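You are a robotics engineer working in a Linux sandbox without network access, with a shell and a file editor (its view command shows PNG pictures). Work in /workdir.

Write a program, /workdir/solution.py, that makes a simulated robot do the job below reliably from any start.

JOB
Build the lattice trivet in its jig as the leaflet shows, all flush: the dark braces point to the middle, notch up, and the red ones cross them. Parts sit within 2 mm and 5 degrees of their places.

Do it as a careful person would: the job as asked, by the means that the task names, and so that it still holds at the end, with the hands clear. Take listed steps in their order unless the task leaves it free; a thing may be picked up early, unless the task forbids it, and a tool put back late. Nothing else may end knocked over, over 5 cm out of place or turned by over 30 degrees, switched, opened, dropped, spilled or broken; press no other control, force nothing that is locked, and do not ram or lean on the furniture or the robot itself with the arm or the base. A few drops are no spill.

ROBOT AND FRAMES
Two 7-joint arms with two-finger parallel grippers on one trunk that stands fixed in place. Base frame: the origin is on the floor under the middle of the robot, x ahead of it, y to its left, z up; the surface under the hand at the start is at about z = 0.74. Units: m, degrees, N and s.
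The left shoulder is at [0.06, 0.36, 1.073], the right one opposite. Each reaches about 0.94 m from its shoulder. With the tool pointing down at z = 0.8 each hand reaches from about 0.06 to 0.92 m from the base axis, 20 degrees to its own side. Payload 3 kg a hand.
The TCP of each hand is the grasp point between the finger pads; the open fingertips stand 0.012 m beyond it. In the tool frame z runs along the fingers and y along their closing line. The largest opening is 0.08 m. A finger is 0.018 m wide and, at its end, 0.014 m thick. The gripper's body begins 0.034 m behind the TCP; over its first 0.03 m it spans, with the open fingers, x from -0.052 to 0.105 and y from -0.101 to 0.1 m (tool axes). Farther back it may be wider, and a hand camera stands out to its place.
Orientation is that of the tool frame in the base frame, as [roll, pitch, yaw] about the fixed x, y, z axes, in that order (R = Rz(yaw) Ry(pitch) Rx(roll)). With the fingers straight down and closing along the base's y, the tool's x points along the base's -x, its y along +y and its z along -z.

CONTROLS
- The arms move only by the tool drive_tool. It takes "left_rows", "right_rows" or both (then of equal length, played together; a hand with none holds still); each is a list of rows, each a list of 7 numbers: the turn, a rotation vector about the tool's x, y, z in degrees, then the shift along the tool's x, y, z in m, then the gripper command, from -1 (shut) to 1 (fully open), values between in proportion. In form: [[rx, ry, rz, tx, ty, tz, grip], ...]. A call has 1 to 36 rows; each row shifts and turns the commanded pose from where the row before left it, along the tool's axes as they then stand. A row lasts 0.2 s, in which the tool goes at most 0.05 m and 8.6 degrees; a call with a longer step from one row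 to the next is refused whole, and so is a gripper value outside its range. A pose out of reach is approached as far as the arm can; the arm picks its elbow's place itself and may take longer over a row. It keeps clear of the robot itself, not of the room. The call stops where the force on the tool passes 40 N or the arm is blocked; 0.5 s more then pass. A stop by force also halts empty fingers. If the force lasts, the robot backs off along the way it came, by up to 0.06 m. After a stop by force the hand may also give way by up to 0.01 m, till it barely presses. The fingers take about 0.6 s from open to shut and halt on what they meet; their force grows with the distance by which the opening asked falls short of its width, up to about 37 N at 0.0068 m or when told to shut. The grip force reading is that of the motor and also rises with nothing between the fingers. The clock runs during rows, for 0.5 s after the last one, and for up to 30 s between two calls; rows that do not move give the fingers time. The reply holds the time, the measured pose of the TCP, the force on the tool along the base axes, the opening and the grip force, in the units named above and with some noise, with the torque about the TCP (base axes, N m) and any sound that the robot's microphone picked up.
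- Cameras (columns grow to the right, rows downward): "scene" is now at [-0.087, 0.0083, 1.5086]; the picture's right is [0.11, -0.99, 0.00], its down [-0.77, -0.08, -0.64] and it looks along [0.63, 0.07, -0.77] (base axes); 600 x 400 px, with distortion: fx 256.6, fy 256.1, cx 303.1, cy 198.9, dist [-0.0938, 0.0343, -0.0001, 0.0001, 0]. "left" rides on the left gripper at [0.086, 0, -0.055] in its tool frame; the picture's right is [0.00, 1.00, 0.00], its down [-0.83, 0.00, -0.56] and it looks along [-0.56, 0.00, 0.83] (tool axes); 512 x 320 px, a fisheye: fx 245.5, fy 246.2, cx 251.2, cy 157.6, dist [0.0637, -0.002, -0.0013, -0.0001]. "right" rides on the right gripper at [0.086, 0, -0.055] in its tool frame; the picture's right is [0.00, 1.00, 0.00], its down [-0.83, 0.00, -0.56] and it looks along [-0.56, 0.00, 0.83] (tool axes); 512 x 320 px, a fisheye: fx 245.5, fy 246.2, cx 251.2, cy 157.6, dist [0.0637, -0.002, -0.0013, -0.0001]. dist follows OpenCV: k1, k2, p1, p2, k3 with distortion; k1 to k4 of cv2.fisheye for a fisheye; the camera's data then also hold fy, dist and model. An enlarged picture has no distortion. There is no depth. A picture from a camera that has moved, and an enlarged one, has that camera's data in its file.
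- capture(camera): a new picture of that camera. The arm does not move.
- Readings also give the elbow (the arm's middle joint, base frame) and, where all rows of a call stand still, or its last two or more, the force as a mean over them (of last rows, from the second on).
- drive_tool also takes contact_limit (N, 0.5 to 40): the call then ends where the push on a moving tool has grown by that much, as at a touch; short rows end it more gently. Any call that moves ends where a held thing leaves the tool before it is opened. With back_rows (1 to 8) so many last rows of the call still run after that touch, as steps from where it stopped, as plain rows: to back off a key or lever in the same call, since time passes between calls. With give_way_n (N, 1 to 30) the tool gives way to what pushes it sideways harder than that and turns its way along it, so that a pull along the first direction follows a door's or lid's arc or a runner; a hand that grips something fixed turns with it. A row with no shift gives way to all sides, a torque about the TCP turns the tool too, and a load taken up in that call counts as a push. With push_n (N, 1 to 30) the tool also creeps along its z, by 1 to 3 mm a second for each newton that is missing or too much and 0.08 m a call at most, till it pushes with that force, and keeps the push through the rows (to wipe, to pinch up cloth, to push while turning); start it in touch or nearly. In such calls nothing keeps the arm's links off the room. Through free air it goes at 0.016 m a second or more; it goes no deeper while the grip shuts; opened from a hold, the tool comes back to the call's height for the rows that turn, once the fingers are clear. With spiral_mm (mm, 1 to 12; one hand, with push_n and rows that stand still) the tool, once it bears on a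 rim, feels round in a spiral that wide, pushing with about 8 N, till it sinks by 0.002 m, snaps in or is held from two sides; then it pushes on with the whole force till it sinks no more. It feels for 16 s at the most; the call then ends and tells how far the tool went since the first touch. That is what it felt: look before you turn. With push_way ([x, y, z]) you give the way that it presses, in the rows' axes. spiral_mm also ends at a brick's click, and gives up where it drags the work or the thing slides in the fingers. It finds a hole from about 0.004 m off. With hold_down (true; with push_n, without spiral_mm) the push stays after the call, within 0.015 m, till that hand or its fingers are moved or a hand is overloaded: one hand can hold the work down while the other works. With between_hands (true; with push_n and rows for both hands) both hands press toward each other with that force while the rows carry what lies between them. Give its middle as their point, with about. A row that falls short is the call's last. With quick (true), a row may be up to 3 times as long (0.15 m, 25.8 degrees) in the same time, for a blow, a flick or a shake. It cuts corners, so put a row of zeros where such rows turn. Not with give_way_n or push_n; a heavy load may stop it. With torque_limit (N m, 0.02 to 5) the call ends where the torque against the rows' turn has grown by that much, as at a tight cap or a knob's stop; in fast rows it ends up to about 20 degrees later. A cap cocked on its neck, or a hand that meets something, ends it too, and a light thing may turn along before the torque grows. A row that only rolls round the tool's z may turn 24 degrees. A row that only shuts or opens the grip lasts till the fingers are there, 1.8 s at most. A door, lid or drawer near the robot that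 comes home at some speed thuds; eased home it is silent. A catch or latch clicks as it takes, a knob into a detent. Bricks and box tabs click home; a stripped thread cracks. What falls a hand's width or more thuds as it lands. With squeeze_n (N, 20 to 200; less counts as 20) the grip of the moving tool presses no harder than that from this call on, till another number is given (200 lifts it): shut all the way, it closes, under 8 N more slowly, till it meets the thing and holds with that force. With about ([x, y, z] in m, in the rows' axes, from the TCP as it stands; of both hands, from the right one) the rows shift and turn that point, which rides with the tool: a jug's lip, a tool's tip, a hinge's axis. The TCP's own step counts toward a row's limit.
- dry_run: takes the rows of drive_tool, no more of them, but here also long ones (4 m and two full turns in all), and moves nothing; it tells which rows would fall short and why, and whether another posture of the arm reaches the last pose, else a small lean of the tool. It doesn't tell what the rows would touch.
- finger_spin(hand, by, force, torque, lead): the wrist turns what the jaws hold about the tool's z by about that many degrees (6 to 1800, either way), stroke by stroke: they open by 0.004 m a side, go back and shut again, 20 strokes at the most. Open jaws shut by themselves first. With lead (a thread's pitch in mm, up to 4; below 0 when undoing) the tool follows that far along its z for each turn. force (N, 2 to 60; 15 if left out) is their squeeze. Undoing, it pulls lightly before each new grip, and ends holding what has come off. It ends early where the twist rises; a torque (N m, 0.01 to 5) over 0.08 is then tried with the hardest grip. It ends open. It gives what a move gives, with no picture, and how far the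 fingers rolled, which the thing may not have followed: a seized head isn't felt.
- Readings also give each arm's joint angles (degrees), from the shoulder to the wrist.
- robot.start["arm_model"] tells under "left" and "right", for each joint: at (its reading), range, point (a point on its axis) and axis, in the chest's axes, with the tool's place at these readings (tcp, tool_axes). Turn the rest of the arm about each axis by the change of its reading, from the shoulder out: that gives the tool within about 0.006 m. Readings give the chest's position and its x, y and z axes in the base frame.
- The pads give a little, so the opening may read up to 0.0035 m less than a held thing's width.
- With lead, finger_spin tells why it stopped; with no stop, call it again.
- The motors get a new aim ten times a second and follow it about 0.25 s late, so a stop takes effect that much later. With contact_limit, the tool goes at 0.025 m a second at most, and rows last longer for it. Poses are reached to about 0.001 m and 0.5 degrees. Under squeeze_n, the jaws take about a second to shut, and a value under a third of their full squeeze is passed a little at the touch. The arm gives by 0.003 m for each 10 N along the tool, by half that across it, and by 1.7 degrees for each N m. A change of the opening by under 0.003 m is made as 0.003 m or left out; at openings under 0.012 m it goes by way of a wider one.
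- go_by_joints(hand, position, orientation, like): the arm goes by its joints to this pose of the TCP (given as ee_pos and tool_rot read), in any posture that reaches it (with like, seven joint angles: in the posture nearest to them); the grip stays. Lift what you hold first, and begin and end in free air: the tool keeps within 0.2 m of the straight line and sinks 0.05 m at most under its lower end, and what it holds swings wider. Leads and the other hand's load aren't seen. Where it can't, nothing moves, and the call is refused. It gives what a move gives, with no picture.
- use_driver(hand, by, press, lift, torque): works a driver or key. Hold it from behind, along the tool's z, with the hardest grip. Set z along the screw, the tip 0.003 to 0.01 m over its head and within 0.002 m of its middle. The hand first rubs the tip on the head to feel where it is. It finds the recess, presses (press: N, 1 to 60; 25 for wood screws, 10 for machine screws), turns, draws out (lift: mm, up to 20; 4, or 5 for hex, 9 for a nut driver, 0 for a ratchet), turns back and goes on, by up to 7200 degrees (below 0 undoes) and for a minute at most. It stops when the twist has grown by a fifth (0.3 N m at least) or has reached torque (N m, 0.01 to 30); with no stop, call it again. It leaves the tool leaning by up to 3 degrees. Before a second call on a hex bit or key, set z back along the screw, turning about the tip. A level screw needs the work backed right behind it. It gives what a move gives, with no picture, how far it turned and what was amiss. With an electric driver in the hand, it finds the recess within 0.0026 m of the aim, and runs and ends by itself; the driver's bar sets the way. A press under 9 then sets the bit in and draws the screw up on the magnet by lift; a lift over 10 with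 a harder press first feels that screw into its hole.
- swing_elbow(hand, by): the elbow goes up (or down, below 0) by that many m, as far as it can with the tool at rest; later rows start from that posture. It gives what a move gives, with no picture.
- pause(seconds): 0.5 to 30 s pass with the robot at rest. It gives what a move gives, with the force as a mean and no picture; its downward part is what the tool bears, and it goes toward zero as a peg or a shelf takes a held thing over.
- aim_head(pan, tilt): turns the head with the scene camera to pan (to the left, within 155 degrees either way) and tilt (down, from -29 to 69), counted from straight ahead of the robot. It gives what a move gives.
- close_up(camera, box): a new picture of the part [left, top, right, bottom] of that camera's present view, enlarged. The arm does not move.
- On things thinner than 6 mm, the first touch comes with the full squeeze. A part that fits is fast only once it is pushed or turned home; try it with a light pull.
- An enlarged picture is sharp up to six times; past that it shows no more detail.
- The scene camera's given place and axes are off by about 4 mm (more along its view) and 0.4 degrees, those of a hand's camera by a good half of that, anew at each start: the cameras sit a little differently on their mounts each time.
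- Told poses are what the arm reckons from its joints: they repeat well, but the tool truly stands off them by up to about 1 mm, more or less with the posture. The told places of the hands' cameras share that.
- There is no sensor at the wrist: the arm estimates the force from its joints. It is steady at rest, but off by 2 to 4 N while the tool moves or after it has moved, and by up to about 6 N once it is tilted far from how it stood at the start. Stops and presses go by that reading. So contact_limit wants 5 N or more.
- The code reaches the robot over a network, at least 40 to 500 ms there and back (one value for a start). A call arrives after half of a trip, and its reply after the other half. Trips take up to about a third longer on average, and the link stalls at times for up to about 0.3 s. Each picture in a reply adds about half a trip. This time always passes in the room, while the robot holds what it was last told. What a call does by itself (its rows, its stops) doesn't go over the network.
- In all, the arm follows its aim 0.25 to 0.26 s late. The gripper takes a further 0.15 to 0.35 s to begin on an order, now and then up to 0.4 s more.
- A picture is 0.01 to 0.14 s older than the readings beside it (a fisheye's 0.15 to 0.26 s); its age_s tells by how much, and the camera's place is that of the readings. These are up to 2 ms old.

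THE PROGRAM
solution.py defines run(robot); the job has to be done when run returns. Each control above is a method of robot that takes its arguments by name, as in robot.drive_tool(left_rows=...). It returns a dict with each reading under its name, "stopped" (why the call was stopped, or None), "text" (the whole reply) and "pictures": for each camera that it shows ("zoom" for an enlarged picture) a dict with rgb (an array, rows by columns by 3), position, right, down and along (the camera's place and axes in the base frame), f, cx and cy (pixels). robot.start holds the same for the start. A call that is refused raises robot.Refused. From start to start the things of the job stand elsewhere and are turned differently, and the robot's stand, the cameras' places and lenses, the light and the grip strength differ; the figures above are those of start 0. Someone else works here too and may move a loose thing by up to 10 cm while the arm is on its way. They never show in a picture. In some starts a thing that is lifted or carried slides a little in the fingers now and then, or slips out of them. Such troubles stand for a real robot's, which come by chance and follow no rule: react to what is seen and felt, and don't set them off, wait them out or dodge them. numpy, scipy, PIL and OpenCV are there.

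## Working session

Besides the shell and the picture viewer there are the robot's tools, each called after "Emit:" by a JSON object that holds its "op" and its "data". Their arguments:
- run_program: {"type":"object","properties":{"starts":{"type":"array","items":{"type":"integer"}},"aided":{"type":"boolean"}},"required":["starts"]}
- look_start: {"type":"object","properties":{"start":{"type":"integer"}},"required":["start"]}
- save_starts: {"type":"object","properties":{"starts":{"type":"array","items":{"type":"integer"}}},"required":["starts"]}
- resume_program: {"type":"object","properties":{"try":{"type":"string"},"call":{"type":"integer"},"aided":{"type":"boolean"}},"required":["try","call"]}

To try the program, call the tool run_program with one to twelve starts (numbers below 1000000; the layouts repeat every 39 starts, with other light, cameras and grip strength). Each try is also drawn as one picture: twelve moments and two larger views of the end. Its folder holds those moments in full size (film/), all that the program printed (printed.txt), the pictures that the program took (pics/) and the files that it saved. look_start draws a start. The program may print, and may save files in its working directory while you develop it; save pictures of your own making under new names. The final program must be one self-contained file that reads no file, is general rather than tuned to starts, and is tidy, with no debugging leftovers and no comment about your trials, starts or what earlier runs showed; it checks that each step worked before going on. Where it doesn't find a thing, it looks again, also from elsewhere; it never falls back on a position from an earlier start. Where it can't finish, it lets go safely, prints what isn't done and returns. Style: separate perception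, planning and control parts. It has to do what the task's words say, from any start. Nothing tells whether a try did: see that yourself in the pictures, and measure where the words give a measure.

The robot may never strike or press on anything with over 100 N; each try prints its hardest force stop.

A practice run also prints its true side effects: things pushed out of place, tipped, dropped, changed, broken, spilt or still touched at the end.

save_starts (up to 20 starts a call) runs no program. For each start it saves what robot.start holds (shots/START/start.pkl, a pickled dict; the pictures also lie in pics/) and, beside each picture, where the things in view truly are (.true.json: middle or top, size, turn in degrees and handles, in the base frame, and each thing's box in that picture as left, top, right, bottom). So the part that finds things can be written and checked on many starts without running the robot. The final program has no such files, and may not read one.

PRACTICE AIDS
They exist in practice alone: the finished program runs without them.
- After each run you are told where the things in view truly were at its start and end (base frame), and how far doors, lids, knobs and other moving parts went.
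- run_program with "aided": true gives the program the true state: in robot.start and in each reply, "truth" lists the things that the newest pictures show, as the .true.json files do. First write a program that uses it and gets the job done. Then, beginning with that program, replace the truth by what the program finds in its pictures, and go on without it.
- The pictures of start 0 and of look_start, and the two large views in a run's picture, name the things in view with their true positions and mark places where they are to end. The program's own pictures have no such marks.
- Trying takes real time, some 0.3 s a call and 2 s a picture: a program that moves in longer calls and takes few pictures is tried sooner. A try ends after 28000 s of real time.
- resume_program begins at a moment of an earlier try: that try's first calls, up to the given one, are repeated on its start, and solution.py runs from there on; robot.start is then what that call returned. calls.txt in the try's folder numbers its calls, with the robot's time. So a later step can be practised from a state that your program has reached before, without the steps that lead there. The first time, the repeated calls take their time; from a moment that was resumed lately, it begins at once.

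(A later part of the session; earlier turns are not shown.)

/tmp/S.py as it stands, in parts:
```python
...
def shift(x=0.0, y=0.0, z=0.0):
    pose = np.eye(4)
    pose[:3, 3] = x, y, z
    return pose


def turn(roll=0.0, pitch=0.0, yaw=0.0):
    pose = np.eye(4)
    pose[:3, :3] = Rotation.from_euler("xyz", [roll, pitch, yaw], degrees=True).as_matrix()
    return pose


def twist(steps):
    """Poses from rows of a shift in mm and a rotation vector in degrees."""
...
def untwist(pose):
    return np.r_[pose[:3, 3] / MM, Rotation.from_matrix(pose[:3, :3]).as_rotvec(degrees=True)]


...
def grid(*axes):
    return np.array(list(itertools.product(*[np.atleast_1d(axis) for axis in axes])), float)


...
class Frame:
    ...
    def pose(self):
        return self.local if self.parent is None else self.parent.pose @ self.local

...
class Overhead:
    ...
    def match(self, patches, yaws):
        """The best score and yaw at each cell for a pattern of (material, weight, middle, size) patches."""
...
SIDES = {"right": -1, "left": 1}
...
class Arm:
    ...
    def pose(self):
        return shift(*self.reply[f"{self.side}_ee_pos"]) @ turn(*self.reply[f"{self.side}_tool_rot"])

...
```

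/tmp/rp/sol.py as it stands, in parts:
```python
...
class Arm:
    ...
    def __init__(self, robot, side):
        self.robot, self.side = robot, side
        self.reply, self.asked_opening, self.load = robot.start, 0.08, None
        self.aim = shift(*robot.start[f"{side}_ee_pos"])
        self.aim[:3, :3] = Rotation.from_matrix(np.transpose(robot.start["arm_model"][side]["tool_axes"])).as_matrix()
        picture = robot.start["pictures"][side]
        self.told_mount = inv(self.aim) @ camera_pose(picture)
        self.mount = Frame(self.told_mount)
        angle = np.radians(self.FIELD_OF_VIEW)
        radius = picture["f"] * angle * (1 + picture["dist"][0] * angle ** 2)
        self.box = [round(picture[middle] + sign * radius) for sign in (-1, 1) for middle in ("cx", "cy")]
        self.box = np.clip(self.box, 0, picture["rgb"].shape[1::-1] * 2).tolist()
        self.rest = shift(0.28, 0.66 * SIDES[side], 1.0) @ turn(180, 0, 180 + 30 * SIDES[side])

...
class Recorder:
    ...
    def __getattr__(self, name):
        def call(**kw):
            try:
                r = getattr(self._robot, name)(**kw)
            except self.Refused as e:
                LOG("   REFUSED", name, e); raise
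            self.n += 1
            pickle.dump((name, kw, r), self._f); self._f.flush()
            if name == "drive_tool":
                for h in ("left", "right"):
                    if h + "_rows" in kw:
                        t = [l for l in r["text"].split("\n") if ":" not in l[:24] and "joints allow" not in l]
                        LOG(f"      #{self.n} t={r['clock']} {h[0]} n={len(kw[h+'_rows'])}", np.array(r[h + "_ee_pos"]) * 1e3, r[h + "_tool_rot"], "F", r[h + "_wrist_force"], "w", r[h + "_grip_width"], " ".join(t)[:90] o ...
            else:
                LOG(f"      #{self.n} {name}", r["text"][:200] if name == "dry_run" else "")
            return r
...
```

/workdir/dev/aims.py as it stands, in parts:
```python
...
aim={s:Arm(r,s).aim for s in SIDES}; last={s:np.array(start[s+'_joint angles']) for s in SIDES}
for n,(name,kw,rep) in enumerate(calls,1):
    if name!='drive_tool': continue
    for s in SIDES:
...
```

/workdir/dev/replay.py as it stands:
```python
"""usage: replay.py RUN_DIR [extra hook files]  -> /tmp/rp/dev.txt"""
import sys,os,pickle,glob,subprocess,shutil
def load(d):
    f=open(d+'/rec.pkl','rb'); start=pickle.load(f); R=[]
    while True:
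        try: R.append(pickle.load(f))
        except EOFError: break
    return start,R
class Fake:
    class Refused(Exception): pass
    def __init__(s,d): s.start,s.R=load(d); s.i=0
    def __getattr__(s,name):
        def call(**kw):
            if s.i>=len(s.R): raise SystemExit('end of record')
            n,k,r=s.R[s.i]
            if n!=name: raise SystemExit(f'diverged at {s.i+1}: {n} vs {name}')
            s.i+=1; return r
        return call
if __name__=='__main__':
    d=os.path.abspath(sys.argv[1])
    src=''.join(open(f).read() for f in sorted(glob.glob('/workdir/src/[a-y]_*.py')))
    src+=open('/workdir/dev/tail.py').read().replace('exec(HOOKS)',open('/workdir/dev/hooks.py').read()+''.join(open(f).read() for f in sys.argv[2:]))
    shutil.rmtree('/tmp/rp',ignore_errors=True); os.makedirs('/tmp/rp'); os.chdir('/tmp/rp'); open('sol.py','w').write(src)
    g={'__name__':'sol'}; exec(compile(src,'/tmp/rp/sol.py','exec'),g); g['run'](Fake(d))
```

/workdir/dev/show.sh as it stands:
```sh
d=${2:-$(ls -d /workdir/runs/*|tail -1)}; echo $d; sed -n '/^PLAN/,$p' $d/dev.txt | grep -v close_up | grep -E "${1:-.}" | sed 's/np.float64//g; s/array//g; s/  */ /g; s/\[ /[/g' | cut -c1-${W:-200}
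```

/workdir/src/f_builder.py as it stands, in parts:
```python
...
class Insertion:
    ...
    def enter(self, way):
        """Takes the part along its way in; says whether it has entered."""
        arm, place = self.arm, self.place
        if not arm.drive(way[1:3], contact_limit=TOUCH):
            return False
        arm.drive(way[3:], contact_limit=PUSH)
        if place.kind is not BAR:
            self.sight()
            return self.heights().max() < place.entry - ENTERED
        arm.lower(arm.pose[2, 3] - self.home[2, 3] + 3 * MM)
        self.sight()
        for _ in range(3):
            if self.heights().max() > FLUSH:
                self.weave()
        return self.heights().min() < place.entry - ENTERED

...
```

Emit:
{"op": "run_program", "data": {"starts": [0,1,2,3,4,5,6,7]}}

```text
start 0: the program ran to its end; ended at 837 s after 460 calls; force stops 0; side effects: none; picture: runs/018_start0/film.png
truly, at the start (base frame, m): 
truly, at the end (base frame, m):

start 1: the program ran to its end; ended at 817 s after 436 calls; force stops 0; side effects: none; picture: runs/018_start1/film.png
truly, at the start (base frame, m): lattice bar middle [0.443, -0.095, 0.748], turned 93.0 degrees; lattice bar middle [0.664, 0.193, 0.749], turned -1.0 degrees; dark brace middle [0.756, -0.185, 0.748], turned -106.0 degrees; red brace middle [0.585, 0.419, 0.748], turned -10.0 degrees; lattice bar middle [0.501, -0.27, 0.748], turned -90.0 degrees; lattice bar middle [0.654, 0.253, 0.749], turned 0.0 degrees; dark brace middle [0.761, -0.283, 0.748], turned 62.0 degrees; red brace middle [0.523, 0.287, 0.748], turned -16.0 degrees; lattice bar middle [0.672, -0.241, 0.748], turned -115.0 degrees; lattice bar middle [0.801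, 0.293, 0.749], turned -1.0 degrees; dark brace middle [0.796, -0.167, 0.748], turned -93.0 degrees; red brace middle [0.79, 0.442, 0.748], turned -19.0 degrees; lattice bar middle [0.574, -0.254, 0.748], turned 93.0 degrees; lattice bar middle [0.692, 0.334, 0.749], turned -8.0 degrees; dark brace middle [0.935, -0.282, 0.748], turned 116.0 degrees; red brace middle [0.776, 0.389, 0.748], turned -7.0 degrees
truly, at the end (base frame, m):

start 2: the program ran to its end; ended at 328 s after 177 calls; force stops 0; side effects: none; picture: runs/018_start2/film.png
truly, at the start (base frame, m): 
truly, at the end (base frame, m): 
~~~~~~~~^^^^^^^^^^^^^^^^^^^^^^^^^^^^^^^^^^^^^^^^^^^^^^^^^^^^^^^^^^^^^^^^^^^^^^^^^^^^
  File "solution.py", line 1239, in inspect
    arm, scene, part = self.arms[carry.side], self.scene, carry.part
                                 ^^^^^^^^^^
AttributeError: 'NoneType' object has no attribute 'side'

start 3: the program ran to its end; ended at 1026 s after 623 calls; force stops 0; side effects: none; picture: runs/018_start3/film.png
truly, at the start (base frame, m): lattice bar middle [0.481, -0.367, 0.748], turned 60.0 degrees; lattice bar middle [0.577, 0.152, 0.749], turned -4.0 degrees; dark brace middle [0.687, -0.257, 0.748], turned -89.0 degrees; red brace middle [0.531, 0.403, 0.748], turned -10.0 degrees; lattice bar middle [0.439, -0.03, 0.748], turned 75.0 degrees; lattice bar middle [0.618, 0.193, 0.749], turned 4.0 degrees; dark brace middle [0.707, -0.366, 0.748], turned -91.0 degrees; red brace middle [0.599, 0.327, 0.748], turned -9.0 degrees; lattice bar middle [0.641, -0.299, 0.748], turned -95.0 degrees; lattice bar middle [0.625, 0.244, 0.749], turned -4.0 degrees; dark brace middle [0.727, -0.255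, 0.748], turned -78.0 degrees; red brace middle [0.657, 0.382, 0.748], turned 2.0 degrees; lattice bar middle [0.857, -0.426, 0.748], turned -124.0 degrees; lattice bar middle [0.628, 0.281, 0.749], turned -2.0 degrees; dark brace middle [0.742, -0.38, 0.748], turned -76.0 degrees; red brace middle [0.797, 0.3, 0.748], turned -7.0 degrees
truly, at the end (base frame, m): lattice bar middle [0.718, -0.015, 0.76], turned 90.0 degrees; lattice bar middle [0.625, -0.045, 0.761], turned 0.0 degrees; dark brace middle [0.688, 0.047, 0.76], turned -135.0 degrees; red brace middle [0.688, 0.047, 0.76], turned -45.0 degrees; lattice bar middle [0.656, -0.015, 0.76], turned 90.0 degrees; lattice bar middle [0.625, 0.079, 0.761], turned -180.0 degrees; dark brace middle [0.563, 0.047, 0.76], turned -45.0 degrees; red brace middle [0.688, -0.077, 0.76], turned 45.0 degrees; lattice bar middle [0.594, -0.015, 0.76], turned -90.0 degrees; lattice bar middle [0.63, -0.108, 0.769], turned -180.0 degrees; dark brace middle [0.563, -0.076, 0.76], turned 45.0 degrees; red brace middle [0.563, 0.047, 0.76], turned 45.0 degrees; lattice bar middle [0.532, -0.015, 0.76], turned -90.0 degrees; lattice bar middle [0.625, 0.016, 0.761], turned 0.0 degrees; dark brace middle [0.687, -0.077, 0.76], turned -45.0 degrees; red brace middle [0.563, -0.076, 0.76], turned -45.0 degrees

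start 4: the program ran to its end; ended at 899 s after 478 calls; force stops 0; side effects: none; picture: runs/018_start4/film.png
truly, at the start (base frame, m): 
truly, at the end (base frame, m): lattice bar middle [0.706, 0.035, 0.76], turned -90.0 degrees; lattice bar middle [0.675, 0.004, 0.761], turned 0.0 degrees; dark brace middle [0.737, 0.097, 0.76], turned -135.0 degrees; red brace middle [0.737, 0.097, 0.76], turned 135.0 degrees; lattice bar middle [0.644, 0.035, 0.76], turned -90.0 degrees; lattice bar middle [0.675, -0.058, 0.761], turned 180.0 degrees; dark brace middle [0.736, -0.027, 0.76], turned -45.0 degrees; red brace middle [0.737, -0.027, 0.76], turned 45.0 degrees; lattice bar middle [0.768, 0.035, 0.76], turned 90.0 degrees; lattice bar middle [0.675, 0.128, 0.761], turned 0.0 degrees; dark brace middle [0.613, 0.097, 0.76], turned -45.0 degrees; red brace middle [0.613, 0.097, 0.76], turned 45.0 degrees; lattice bar middle [0.582, 0.035, 0.76], turned -90.0 degrees; lattice bar middle [0.675, 0.066, 0.761], turned 0.0 degrees; dark brace middle [0.613, -0.027, 0.76], turned 45.0 degrees; red brace middle [0.613, -0.027, 0.76], turned 135.0 degrees

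start 5: the program ran to its end; ended at 300 s after 142 calls; force stops 1, the hardest at 40 N; side effects: trivet under2 is still touched; picture: runs/018_start5/film.png
truly, at the start (base frame, m): lattice bar middle [0.614, -0.106, 0.748], turned -3.0 degrees; lattice bar middle [0.693, 0.217, 0.749], turned 5.0 degrees; dark brace middle [0.792, -0.161, 0.748], turned -119.0 degrees; red brace middle [0.679, 0.453, 0.748], turned 10.0 degrees; lattice bar middle [0.661, -0.243, 0.748], turned -103.0 degrees; lattice bar middle [0.735, 0.25, 0.749], turned 0.0 degrees; dark brace middle [0.786, -0.394, 0.748], turned -77.0 degrees; red brace middle [0.621, 0.386, 0.748], turned -14.0 degrees; lattice bar middle [0.719, -0.253, 0.748], turned -93.0 degrees; lattice bar middle [0.731, 0.286, 0.749], turned 1.0 degrees; dark brace middle [0.861, -0.201, 0.748], turned -102.0 degrees; red brace middle [0.821, 0.409, 0.748], turned 8.0 degrees; lattice bar middle [0.45, -0.203, 0.748], turned 87.0 degrees; lattice bar middle [0.729, 0.346, 0.749], turned 0.0 degrees; dark brace middle [0.851, -0.277, 0.748], turned 156.0 degrees; red brace middle [0.724, 0.39, 0.748], turned -18.0 degrees
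truly, at the end (base frame, m): lattice bar middle [0.756, 0.035, 0.76], turned 90.0 degrees; lattice bar middle [0.693, 0.217, 0.749], turned 5.0 degrees; dark brace middle [0.792, -0.161, 0.748], turned -119.0 degrees; red brace middle [0.679, 0.453, 0.748], turned 10.0 degrees; lattice bar middle [0.692, -0.126, 0.763], turned -94.0 degrees; lattice bar middle [0.735, 0.25, 0.749], turned 0.0 degrees; dark brace middle [0.786, -0.394, 0.748], turned -77.0 degrees; red brace middle [0.621, 0.386, 0.748], turned -14.0 degrees; lattice bar middle [0.331, -0.689, 0.981], turned 150.0 degrees; lattice bar middle [0.731, 0.286, 0.749], turned 1.0 degrees; dark brace middle [0.861, -0.201, 0.748], turned -102.0 degrees; red brace middle [0.821, 0.409, 0.748], turned 8.0 degrees; lattice bar middle [0.818, 0.035, 0.76], turned 90.0 degrees; lattice bar middle [0.729, 0.346, 0.749], turned 0.0 degrees; dark brace middle [0.851, -0.277, 0.748], turned 156.0 degrees; red brace middle [0.724, 0.39, 0.748], turned -18.0 degrees
not done: lower bar 3

start 6: the program ran to its end; ended at 510 s after 276 calls; force stops 0; side effects: none; picture: runs/018_start6/film.png
truly, at the start (base frame, m): 
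truly, at the end (base frame, m): lattice bar middle [0.594, 0.035, 0.76], turned -90.0 degrees; lattice bar middle [0.619, 0.128, 0.769], turned 0.0 degrees; dark brace middle [0.688, -0.174, 0.748], turned -93.0 degrees; red brace middle [0.643, 0.456, 0.748], turned 12.0 degrees; lattice bar middle [0.656, 0.035, 0.76], turned -90.0 degrees; lattice bar middle [0.625, 0.004, 0.761], turned 0.0 degrees; dark brace middle [0.72, -0.297, 0.748], turned -96.0 degrees; red brace middle [0.479, 0.377, 0.748], turned 5.0 degrees; lattice bar middle [0.718, 0.035, 0.76], turned 90.0 degrees; lattice bar middle [0.625, -0.058, 0.761], turned 0.0 degrees; dark brace middle [0.722, -0.186, 0.748], turned -97.0 degrees; red brace middle [0.824, 0.389, 0.748], turned 1.0 degrees; lattice bar middle [0.532, 0.035, 0.76], turned -90.0 degrees; lattice bar middle [0.625, 0.066, 0.761], turned 0.0 degrees; dark brace middle [0.877, -0.286, 0.748], turned -165.0 degrees; red brace middle [0.684, 0.381, 0.748], turned -5.0 degrees
not done: upper bar 4

start 7: the program ran to its end; ended at 749 s after 375 calls; force stops 0; side effects: none; picture: runs/018_start7/film.png
truly, at the start (base frame, m): lattice bar middle [0.714, -0.345, 0.748], turned -84.0 degrees; lattice bar middle [0.673, 0.223, 0.749], turned -1.0 degrees; dark brace middle [0.783, -0.232, 0.748], turned -94.0 degrees; red brace middle [0.638, 0.435, 0.748], turned -22.0 degrees; lattice bar middle [0.631, -0.213, 0.748], turned 110.0 degrees; lattice bar middle [0.735, 0.25, 0.749], turned 0.0 degrees; dark brace middle [0.778, -0.425, 0.748], turned 35.0 degrees; red brace middle [0.57, 0.28, 0.748], turned 0.0 degrees; lattice bar middle [0.526, -0.187, 0.748], turned -85.0 degrees; lattice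 bar middle [0.775, 0.29, 0.749], turned 8.0 degrees; dark brace middle [0.832, -0.189, 0.748], turned -115.0 degrees; red brace middle [0.859, 0.434, 0.748], turned 37.0 degrees; lattice bar middle [0.755, -0.245, 0.748], turned -90.0 degrees; lattice bar middle [0.72, 0.335, 0.749], turned 2.0 degrees; dark brace middle [0.916, -0.274, 0.748], turned -61.0 degrees; red brace middle [0.683, 0.374, 0.748], turned -6.0 degrees
truly, at the end (base frame, m): 
not done: dark brace 1
```

```bash
cd /workdir; cat > dev/sum.py <<'EOF'
import sys,re,glob
for d in sorted(sum([glob.glob(a) for a in sys.argv[1:]],[])):
    out=[]; 
    try: L=open(d+'/dev.txt').read().split('\n')
    except: continue
    n=''
    for l in L:
        m=re.match(r'\s+#(\d+)',l)
        if m: n=m.group(1)
        if l.startswith('PLAN'):
            w=l.split(); out.append(f' {w[1][0].upper()}{w[3]}{w[4][0]}')
        elif 'LINED' in l and l.split()[1]!='0': out.append('+')
        elif 'WIGGLED' in l: out.append('w')
        elif 'PRESSED' in l: out.append(f':{float(l.split()[1]):.1f}')
        elif l.startswith('SETBACK'): out.append(f' <#{n} {l[8:60]}>')
        elif l.startswith('Traceback'): out.append(' CRASH')
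        elif l.startswith('NOTE'): out.append(' {'+l[5:60]+'}')
        elif l.startswith('real time'): out.append(f' [{float(l.split()[2]):.0f}s]')
    print(d.split('/')[-1],''.join(out))
EOF
python3 dev/sum.py 'runs/018*'
```

```text
018_start0  L1l <#39 a bar is not in the left hand> L1l:0.1 L2rwww:0.0 L3rww:-0.4 L4r:-0.4 U1l:0.1 U2l:0.0 U3l:0.1 U4l:0.0 D1l:0.3 D2r:-0.4 D3r:-0.2 D4r:-0.4 R1l:0.3 R2l:0.3 R3l:0.3 R4l:0.2 [1134s]
018_start1  L1l:1.2 L2r:-0.5 L3r:-0.6 L4r:-0.5 U1l:0.5 U2l:0.6 U3l:1.0 U4l:0.7 D1r:0.7 D2r:-0.7 D3r D3r:-0.8 D4r D4r:-0.7 R1l:0.6 R2l:0.7 R3l:0.5 R4l:0.4 [1061s]
018_start2  L1r <#36 a bar is not where it was> L1rwww:-0.1 L2rwww:0.0 L3r+:0.2 L4r <#143 a bar is not where it was> <#165 a bar is not where it was> CRASH [397s]
018_start3  L1rw:-0.2 L2r+:-0.1 L3rw:-0.1 L4r:0.1 U1l:-0.7 U2l:-0.2 U3lwwww:7.2 <#225 the left hand fell short> U3l <#248 the left hand fell short> U4r:-0.1 D1r:0.0 D2r:-0.1 D3r:-0.1 D4r <#365 the fingers met something beside a dark brace> D4r <#382 the fingers met something beside a dark brace> D4r+:0.1 R1l:0.6 R2l <#457 the left hand fell short> R2l <#482 the left hand fell short> R2r:-0.3 R3l:0.5 R4l <#580 the left hand fell short> R4r:0.1 [1380s]
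018_start4  L1lw:0.1 L2rwww:-0.3 L3rwww:-0.4 L4rwww+www:-0.1 U1l:0.1 U2l:0.0 U3l:-0.0 U4l:0.1 D1r:0.3 D2r+:-0.4 D3r:-0.3 D4r:-0.4 R1l:-0.1 R2l:-0.2 R3l:-0.3 R4l:0.0 [1221s]
018_start5  L1lw:-0.4 L2rw:-0.3 L3r <#105 a bar is not in the right hand> L3r <#135 the right hand met something> <#137 there is no room for a bar> <#138 there is no room for a bar> <#139 there is no room for a bar> <#140 there is no room for a bar> [325s]
018_start6  L1r:0.3 L2rww:0.1 L3r:0.1 L4r:-0.1 U1l:-0.3 U2l:-0.3 U3l:-0.3 U4l <#208 a bar is not in the left hand> U4lwwww:7.8 <#253 upper bar 4 is not flush> <#266 no part for upper bar 4 can be taken> <#276 no part for upper bar 4 can be taken> [632s]
018_start7  L1lw:-0.6 L2r <#73 a bar is not in the right hand> L2r:-0.1 L3r:-0.3 L4rw:0.0 U1l U1l <#178 a bar is not where it was> U1lw:-0.1 U2l:-0.3 U3l:-0.1 <#259 no part for upper bar 4 can be taken> U4l:-0.5 D1r <#298 a dark brace is not where it was> D1r <#313 a dark brace is not where it was> D1r <#328 a dark brace is not where it was> D1r <#343 a dark brace is not where it was> D1r <#358 a dark brace is not where it was> D1r <#373 a dark brace is not where it was> [898s]
```

```bash
cd /workdir; W=200 bash dev/show.sh '.' runs/018_start0 | awk '/PLAN lower bar 2/{f=1} /PLAN lower bar 3/{f=0} f' | tail -n +9 | cut -c1-165;  W=200 bash dev/show.sh '.' runs/018_start4 | awk '/PLAN lower bar 4/{f=1} /PLAN upper bar 1/{f=0} f' | tail -n +9 | cut -c1-165
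```

```text
 #81 t=158.3 r n=3 [612.7 -210.6 812.6] [179.9, -0.2, -66.9] F [0.0, 0.6, -0.1] w 0.0071 
 #82 t=161.3 r n=12 [655.6 75.6 812.3] [179.9, -0.4, -89.8] F [-0.2, 0.9, -0.8] w 0.0071 
 SIGHT h [0.41 0.17 -0.02 0.05 -0.25 -0.05] arm [-0.74 -1.01 -0.25 -0.12] part-goal [-1.79 -0.26 39.13 -0.08 -0.22 0.09] sup 0.84 0.93 lat [0. 0. 0.]
 HEIGHTS [38.7 39.57]
 #84 t=163.4 r n=3 [655.3 75. 784.4] [179.9, 1.4, -89.8] F [-0.5, 1.4, 0.5] w 0.0071 
 SIGHT h [0.94 0.15 -0.49 0.13 -0.02 -0.08] arm [-0.71 -1.2 -0.13 -0.13] part-goal [-0.93 -0.39 13.3 -0.08 1.37 0.13] sup 0.74 0.9 lat [0. 0. 0.]
 HEIGHTS [15.99 10.62]
 LINED 0 [0.23 0.23 -0.4 -0.08 0.23 -0.13]
 #86 t=165.4 r n=2 [655.4 75.4 778.2] [179.9, 1.4, -89.8] F [0.3, 1.9, 1.0] w 0.0071 
 #87 t=166.8 r n=4 [655.6 73.7 776.8] [179.9, 0.8, -89.7] F [-0.5, 3.4, 1.8] w 0.0071 
 #88 t=168.0 r n=3 [655.9 73. 774.9] [179.9, 0.6, -89.7] F [-1.1, 2.2, 1.6] w 0.0071 stopped in row 3 (right hand): the force on the tool changed by as much as was a
 SIGHT h [1.12 0.13 -0.63 0.3 -0.97 -0.23] arm [-0.77 -1.31 -0.08 -0.09] part-goal [1.14 0.13 4.06 0.08 1.52 0.34] sup 0.67 0.77 lat [0. 0. 0.]
 HEIGHTS [7.04 1.08]
 #90 t=176.5 r n=35 [656.3 73.3 772.7] [-179.8, 0.1, -89.9] F [-1.2, 3.2, 10.6] w 0.0071 
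 WIGGLED
 SIGHT h [5.05 0.24 -2.66 0.36 0.4 -0.11] arm [-0.52 -1.17 -0.24 -0.08] part-goal [5.4 0.7 2.07 0.45 -0.31 0.02] sup 0.55 0.76 lat [0. 0. 0.]
 HEIGHTS [1.47 2.67]
 #92 t=184.9 r n=35 [656.5 74. 772.6] [180.0, 0.1, -89.8] F [-3.3, -1.1, 13.8] w 0.0071 
 WIGGLED
 SIGHT h [7.63 0.43 -4.87 0.3 1.22 0.05] arm [-0.48 -1. -0.32 -0.04] part-goal [7.51 0.62 3.34 0.21 -1.16 -0.08] sup 0.47 0.73 lat [0. 0. 0.]
 HEIGHTS [1.08 5.59]
 #94 t=193.3 r n=35 [656.1 74.3 772.6] [-179.9, 0.1, -89.9] F [-3.7, -5.1, 13.7] w 0.0071 
 WIGGLED
 SIGHT h [7.83 0.43 -4.97 0.5 1.29 -0. ] arm [-0.78 -1.53 -0.35 -0.13] part-goal [7.11 0.75 3.45 0.41 -1.16 -0.05] sup 0.48 0.73 lat [0. 0. 0.]
 HEIGHTS [1.18 5.73]
 #96 t=195.1 r n=1 [656.1 74.3 772.6] [-179.9, 0.1, -89.8] F [-4.4, -5.5, 14.6] w 0.0071 
 RELEASE
 #97 t=197.2 r n=1 [655.7 74.1 772.6] [-179.9, 0.1, -89.8] F [-0.4, 0.6, 0.6] w 0.0139 
 #98 t=198.2 r n=2 [655.6 75.7 794.3] [-179.9, 0.1, -89.8] F [0.1, 2.1, 1.1] w 0.0139 
 #99 t=199.0 r n=1 [655.7 74.4 801.9] [-179.9, 0.1, -89.8] F [0.2, 1.4, -0.1] w 0.0139 
 #100 t=206.9 r n=36 [305.3 -657.6 993.1] [-180.0, 0.2, 154.4] F [1.3, -0.2, -0.3] w 0.0139 
 #101 t=208.8 r n=6 [280.9 -660.1 1000.1] [-179.7, -0.1, 150.1] F [0.9, -0.2, -0.5] w 0.0139 
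 #102 t=215.0 l n=28 [653.9 197.1 799.5] [-179.7, 0.1, 90.4] F [0.9, 0.4, 0.6] w 0.0 
 #103 t=215.9 l n=1 [656.5 198.1 802.5] [-179.7, 0.1, 90.4] F [1.6, -1.1, 0.6] w 0.0 
 #104 t=218.8 l n=10 [656.9 197.9 781.7] [180.0, 0.0, 90.0] F [-0.4, 0.2, 0.3] w 0.0 stopped in row 10 (left hand): the force on the tool changed by as much as was a
 PRESSED 0.0 left 4.0
 #105 t=219.8 l n=2 [656.1 198.1 801.3] [180.0, 0.0, 90.0] F [-0.5, 0.0, 1.1] w 0.0 
 #128 t=259.2 r n=1 [701.7 -345. 760.9] [-179.8, -0.4, -91.0] F [-0.4, 0.4, 1.6] w 0.0072 
 #129 t=260.4 r n=3 [701.5 -344.1 812.1] [-179.8, -0.5, -91.0] F [-2.9, 0.7, 0.6] w 0.0072 
 #130 t=263.6 r n=13 [582.6 -25.7 808.4] [-179.8, -1.0, -90.2] F [-2.0, -0.6, 0.8] w 0.0072 
 #131 t=264.4 r n=1 [581.7 -27. 811.9] [-179.8, -1.0, -90.2] F [-1.7, -0.9, 0.3] w 0.0072 
 SIGHT h [0.17 0.39 -0.11 -0.08 -0.61 0.02] arm [-0.09 -0.09 -0.42 0.03] part-goal [-0.41 -0.28 38.99 0.03 0.41 -0.15] sup 0.79 0.92 lat [0. 0. 0.]
 HEIGHTS [39.8 38.18]
 #133 t=266.5 r n=3 [582.2 -25.5 783.8] [-179.9, 1.2, -90.2] F [-1.0, -0.9, 1.7] w 0.0072 
 SIGHT h [0.72 0.4 -0.54 0.07 -0.37 0.03] arm [-0.39 0.04 -0.66 0.06] part-goal [1.2 -0.68 13.61 0.04 -1.48 -0.19] sup 0.68 0.86 lat [0. 0. 0.]
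 HEIGHTS [10.71 16.52]
 #135 t=268.6 r n=3 [580.8 -25.4 784.3] [-179.9, 1.2, -90.3] F [0.0, -0.7, 1.1] w 0.0072 
 #136 t=269.8 r n=3 [581.6 -25.5 783.2] [-179.9, 1.2, -90.1] F [-0.7, 0.5, 0.1] w 0.0072 
 LINED 0 [0. 0.12 0.01 -0.04 0.11 0.09]
 #137 t=270.8 r n=2 [582.7 -25. 779.7] [-179.7, 0.9, -90.2] F [-2.0, 0.3, 5.6] w 0.0072 
 #138 t=272.2 r n=4 [583.2 -27. 779.6] [-179.6, 0.0, -90.1] F [-3.7, 2.2, 9.5] w 0.0072 
 #139 t=273.3 r n=4 [582.8 -27.3 779.6] [-179.5, 0.0, -90.1] F [-0.9, 0.7, 1.3] w 0.0072 stopped in row 2 (right hand): the force on the tool changed by as much as w
 SIGHT h [0.53 0.4 -0.56 0.2 -0.03 0.01] arm [-0.08 -0.49 -0.51 0.06] part-goal [-1.01 -1.77 7.55 -0.45 0.11 -0.07] sup 0.62 0.8 lat [0. 0. 0.]
 HEIGHTS [7.78 7.34]
 #141 t=281.8 r n=35 [583.3 -24.3 779.2] [-179.5, -0.3, -90.2] F [-2.3, -1.7, 13.7] w 0.0072 
 WIGGLED
 SIGHT h [0.84 0.44 -0.84 0.52 -0.21 0.15] arm [-0.12 -0.08 -0.82 0.01] part-goal [1.7 -2.09 7.66 -0.75 0.2 -0.26] sup 0.61 0.81 lat [0. 0. 0.]
 HEIGHTS [8.05 7.29]
 #143 t=290.3 r n=35 [583.9 -21.9 779.4] [-179.4, -0.2, -90.2] F [-4.3, -2.0, 13.8] w 0.0072 
 WIGGLED
 SIGHT h [0.84 0.46 -0.84 0.69 -0.08 0.07] arm [-0.05 -0.03 -0.56 0.04] part-goal [4.02 -2.61 7.54 -0.99 0.24 -0.22] sup 0.67 0.82 lat [0. 0. 0.]
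 HEIGHTS [8.02 7.1 ]
 #145 t=298.8 r n=35 [584. -19.3 779.2] [-179.6, -0.3, -90.2] F [-1.9, -1.1, 12.8] w 0.0072 
 WIGGLED
 SIGHT h [0.75 0.44 -0.7 0.6 -0.28 0.12] arm [-0.14 -0.08 -0.74 0.01] part-goal [6.82 -2.76 7.45 -0.79 0.18 -0.24] sup 0.73 0.79 lat [0. 0. 0.]
 HEIGHTS [7.83 7.13]
 #147 t=300.7 r n=2 [579.8 -25.8 783.6] [179.9, 0.9, -90.1] F [-1.6, -0.6, 1.4] w 0.0072 
 #148 t=301.5 r n=1 [582.3 -24.5 791.7] [-180.0, 0.9, -90.1] F [-2.4, -0.2, -0.2] w 0.0072 
 SIGHT h [0.62 0.46 -0.51 0.56 -0.4 0.13] arm [-0.29 -0.15 -0.63 0. ] part-goal [2.16 -0.93 21.21 -0.41 -1.27 -0.14] sup 0.75 0.92 lat [0. 0. 0.]
 HEIGHTS [18.74 23.7 ]
 #150 t=303.6 r n=3 [582. -26. 783.1] [-180.0, 0.9, -90.1] F [-0.4, 1.0, 2.6] w 0.0072 
 SIGHT h [1.03 0.45 -0.87 0.51 -0.2 0.14] arm [-0.04 0.03 -0.51 0.02] part-goal [-0.05 -0.49 12.53 -0.35 -0.98 -0.16] sup 0.65 0.86 lat [0. 0. 0.]
 HEIGHTS [10.62 14.44]
 #152 t=305.7 r n=3 [582.1 -24.6 783.6] [-180.0, 1.7, -90.1] F [0.1, 0.0, 1.0] w 0.0072 
 #153 t=306.9 r n=3 [581.8 -24.7 783.3] [-180.0, 1.7, -90.1] F [-0.9, -0.5, 1.0] w 0.0072 
 LINED 1 [-0.14 -0.04 -0.24 0.36 -0.18 0.16]
 #154 t=307.9 r n=2 [581.8 -24.7 776.6] [-180.0, 1.7, -90.1] F [-1.2, -0.8, 0.8] w 0.0072 
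 #155 t=309.3 r n=4 [582. -26.9 775.2] [-179.9, 0.9, -90.1] F [0.3, -0.6, 1.1] w 0.0072 
 #156 t=310.4 r n=3 [581.8 -26.9 774.4] [-180.0, 0.6, -90.1] F [-1.4, 0.3, 0.0] w 0.0072 stopped in row 2 (right hand): the force on the tool changed by as much as w
 SIGHT h [2.31 0.44 -2.15 0.51 0.61 0.19] arm [-0.2 -0.24 -0.48 -0.04] part-goal [-2.3 -0.56 3.9 -0.34 0.1 -0.15] sup 0.6 0.77 lat [0. 0. 0.]
 HEIGHTS [4.09 3.72]
 #158 t=318.7 r n=35 [582.5 -24.2 774.2] [-179.9, 0.3, -90.3] F [-5.7, -3.8, 13.6] w 0.0072 
 WIGGLED
 SIGHT h [1.34 0.41 -0.96 0.26 -1.22 0.31] arm [-0.33 -0.2 -0.44 -0.01] part-goal [1.82 -1.58 4.1 -0.17 -1.39 -0.5 ] sup 0.66 0.76 lat [0. 0. 0.]
 HEIGHTS [1.39 6.83]
 #160 t=327.0 r n=35 [582.2 -25.4 774.2] [-179.7, 0.4, -90.2] F [-5.1, 1.2, 11.0] w 0.0072 
 WIGGLED
 SIGHT h [1.19 0.37 -0.84 -0.12 -1.19 -0.04] arm [-0.41 -0.11 -0.43 -0.02] part-goal [0.86 -0.69 4.03 0.06 -1.44 -0.04] sup 0.68 0.77 lat [0. 0. 0.]
 HEIGHTS [1.21 6.86]
 #162 t=335.5 r n=35 [582.3 -27.5 772.6] [-179.6, 0.3, -90.3] F [-5.0, 2.3, 10.3] w 0.0072 
 WIGGLED
 SIGHT h [0.89 0.35 -1.08 -0.19 0.7 -0.18] arm [-0.18 0.1 -0.32 -0.02] part-goal [-1.56 -0.56 0.46 0.03 0.49 -0.01] sup 0.69 0.78 lat [0. 0. 0.]
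 HEIGHTS [1.43 -0.5 ]
 #164 t=337.6 r n=3 [582.1 -27.5 772.7] [-179.7, 0.3, -90.2] F [-2.5, 2.7, 2.9] w 0.0072 stopped in row 3 (right hand): the force on the tool changed by as much as w
 RELEASE
 #165 t=338.6 r n=1 [581.9 -29.8 771.2] [-179.8, 0.3, -90.3] F [-1.7, 1.0, 1.6] w 0.0143 
 #166 t=339.6 r n=2 [581.5 -29.2 801.4] [-179.9, 0.0, -90.2] F [-2.0, 1.3, 0.9] w 0.0143 
 #167 t=341.5 r n=6 [581.1 98.9 799.8] [-179.6, -0.6, -90.2] F [-0.3, -0.7, 0.2] w 0.0 
 #168 t=342.3 r n=1 [581.9 99.9 801.2] [-179.7, -0.6, -90.3] F [-0.7, -1.1, -0.4] w 0.0 
 #169 t=345.2 r n=10 [582.4 100.7 781.4] [-179.5, -0.3, -90.2] F [-1.6, 1.4, 0.9] w 0.0 stopped in row 10 (right hand): the force on the tool changed by as much as w
 PRESSED -0.1 right 0.0
 #170 t=346.2 r n=2 [582.1 100. 800.8] [-180.0, -0.8, -90.2] F [-1.5, 1.2, 0.6] w 0.0 
```

```bash
cd /workdir; cat > dev/pics.py <<'EOF'
"""pics.py RUN call call ... [raw] -> /tmp/m.png"""
import sys; sys.path.insert(0,'/workdir/dev')
import glob,cv2,numpy as np
from PIL import Image
from replay import load
ims=[]; run=None; R=None; raw=False; z=1.25; cols=2
for a in sys.argv[1:]:
    if a=='raw': raw=True
    elif a=='ov': raw=False
    elif a.startswith('z='): z=float(a[2:])
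    elif a.startswith('c='): cols=int(a[2:])
    elif '/' in a: run=a; R=None
    elif raw:
        if R is None: R=load(run)[1]
        ims.append(list(R[int(a)-1][2]['pictures'].values())[0]['rgb'])
    else: ims+=[cv2.imread(f)[...,::-1] for f in sorted(glob.glob(f'{run}/o{int(a):04d}_*.jpg'))[-1:]]
ims=[cv2.resize(np.ascontiguousarray(i),None,fx=z,fy=z,interpolation=cv2.INTER_CUBIC) for i in ims]
h=max(i.shape[0] for i in ims);w=max(i.shape[1] for i in ims); cols=min(cols,len(ims)); W=np.zeros((h*((len(ims)+cols-1)//cols),w*cols,3),np.uint8)
for k,i in enumerate(ims): W[(k//cols)*h:(k//cols)*h+i.shape[0],(k%cols)*w:(k%cols)*w+i.shape[1]]=i
Image.fromarray(W).save('/tmp/m.png')
EOF
python3 dev/pics.py runs/018_start0 85 91 runs/018_start4 134 157 z=1.4
```

```text
(no output)
```

View /tmp/m.png

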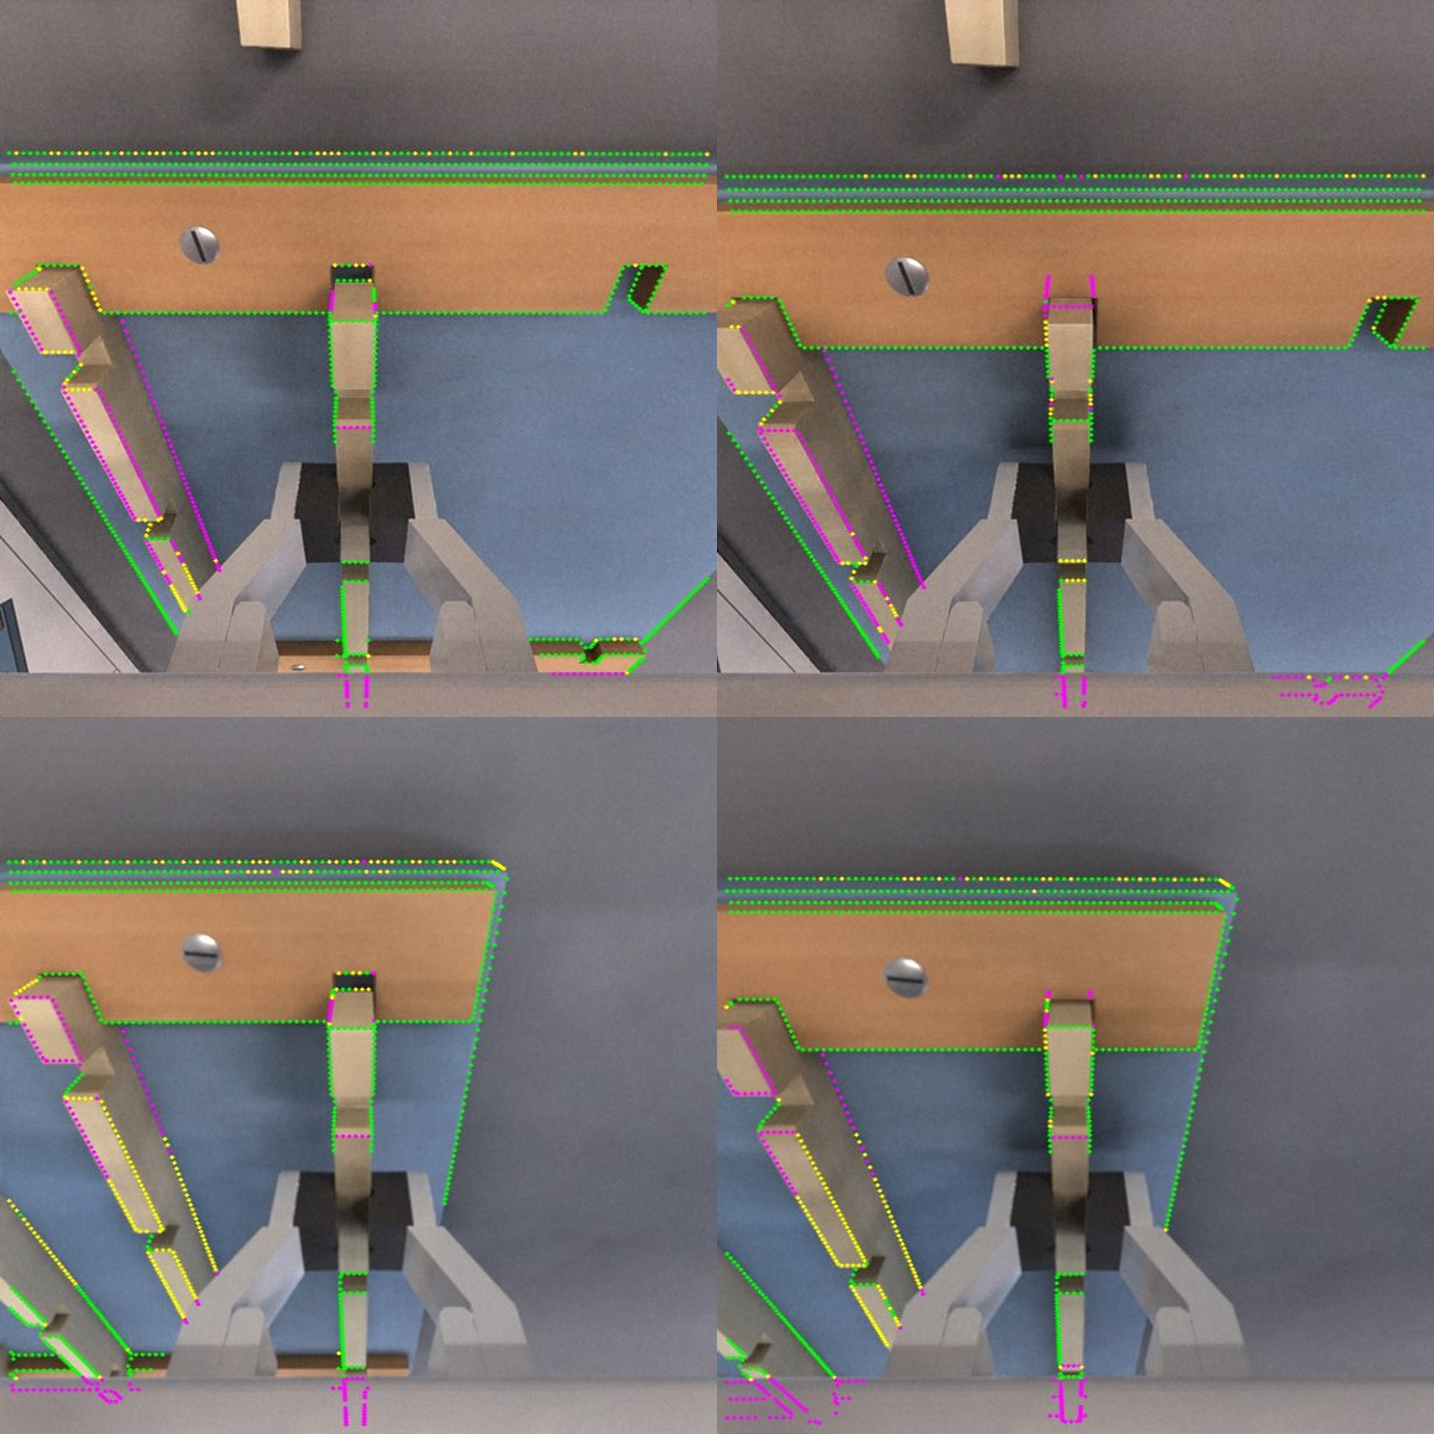

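```bash
cd /workdir; cat dev/aims.py; cat > /tmp/t8.py <<'EOF'
import sys; sys.path.insert(0,'/workdir/dev')
from lib import *
from replay import load
rows=[]
for d in sorted(glob.glob('/workdir/runs/018*')):
    st,R=load(d); aim={}; pose={}
    for s in SIDES:
        a=shift(*st[f'{s}_ee_pos']); a[:3,:3]=Rotation.from_matrix(np.transpose(st['arm_model'][s]['tool_axes'])).as_matrix(); aim[s]=a; pose[s]=a
    for i,(n,k,r) in enumerate(R):
        if n!='drive_tool': continue
        s='left' if 'left_rows' in k else 'right'; rw=np.array(k[s+'_rows'])
        a0,p0=aim[s],pose[s]; a=a0; chain=[a]
        for x in rw: a=a@twist(np.r_[x[3:6]*1e3,x[:3]]); chain.append(a)
        p=shift(*r[f'{s}_ee_pos'])@turn(*r[f'{s}_tool_rot']); stop=r['stopped'] or 'stopped' in r['text']
        if stop or 'push_n' in k:
            near=min(chain,key=lambda q:norm(untwist(inv(q)@p))) if stop else a
            a=p.copy()
            if norm(untwist(inv(near)@p)[3:])<1: a[:3,:3]=near[:3,:3]
        elif k.get('contact_limit')==7 and abs(r[s+'_wrist_force'][2])<3.5:
            rows.append(np.r_[untwist(inv(p0)@a0),untwist(inv(p)@a),len(rw)])
        aim[s]=a; pose[s]=p
rows=np.array(rows); np.save('/tmp/rows.npy',rows); print(len(rows))
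import matplotlib; matplotlib.use('Agg'); import matplotlib.pyplot as P
f,ax=P.subplots(2,3,figsize=(13,8))
for j in range(6):
    x=ax.flat[j]; x.scatter(rows[:,j],rows[:,j]-rows[:,6+j],c=rows[:,12]==2,s=10,cmap='coolwarm'); x.set_title('x y z rx ry rz'.split()[j]+': aim-pose before vs jump'); x.grid()
P.savefig('/tmp/m.png',dpi=85)
EOF
python3 /tmp/t8.py
```

```text
import sys; sys.path.insert(0,'/workdir/dev')
from lib import *
import replay
np.set_printoptions(precision=2)
start,calls=replay.load(sys.argv[1]); a,b=int(sys.argv[2]),int(sys.argv[3])
class R: pass
r=R(); r.start=start
aim={s:Arm(r,s).aim for s in SIDES}; last={s:np.array(start[s+'_joint angles']) for s in SIDES}
for n,(name,kw,rep) in enumerate(calls,1):
    if name!='drive_tool': continue
    for s in SIDES:
        if s+'_rows' not in kw: continue
        old=aim[s]
        for row in kw[s+'_rows']: aim[s]=aim[s]@twist(np.r_[np.array(row[3:6])*1e3,row[:3]])
        pose=shift(*rep[s+'_ee_pos'])@turn(*rep[s+'_tool_rot']); j=np.array(rep[s+'_joint angles'])
        if a<=n<=b: print(n,s[0],len(kw[s+'_rows']),'cmd',untwist(inv(old)@aim[s]),'err',untwist(inv(aim[s])@pose),'dj',(j-last[s]).round(1),'STOP'*('stopped' in rep['text']))
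        last[s]=j
        if 'stopped' in rep['text']: aim[s]=pose
159Traceback (most recent call last):
  File "/tmp/t8.py", line 23, in <module>
    import matplotlib; matplotlib.use('Agg'); import matplotlib.pyplot as P
    ^^^^^^^^^^^^^^^^^
ModuleNotFoundError: No module named 'matplotlib'
```

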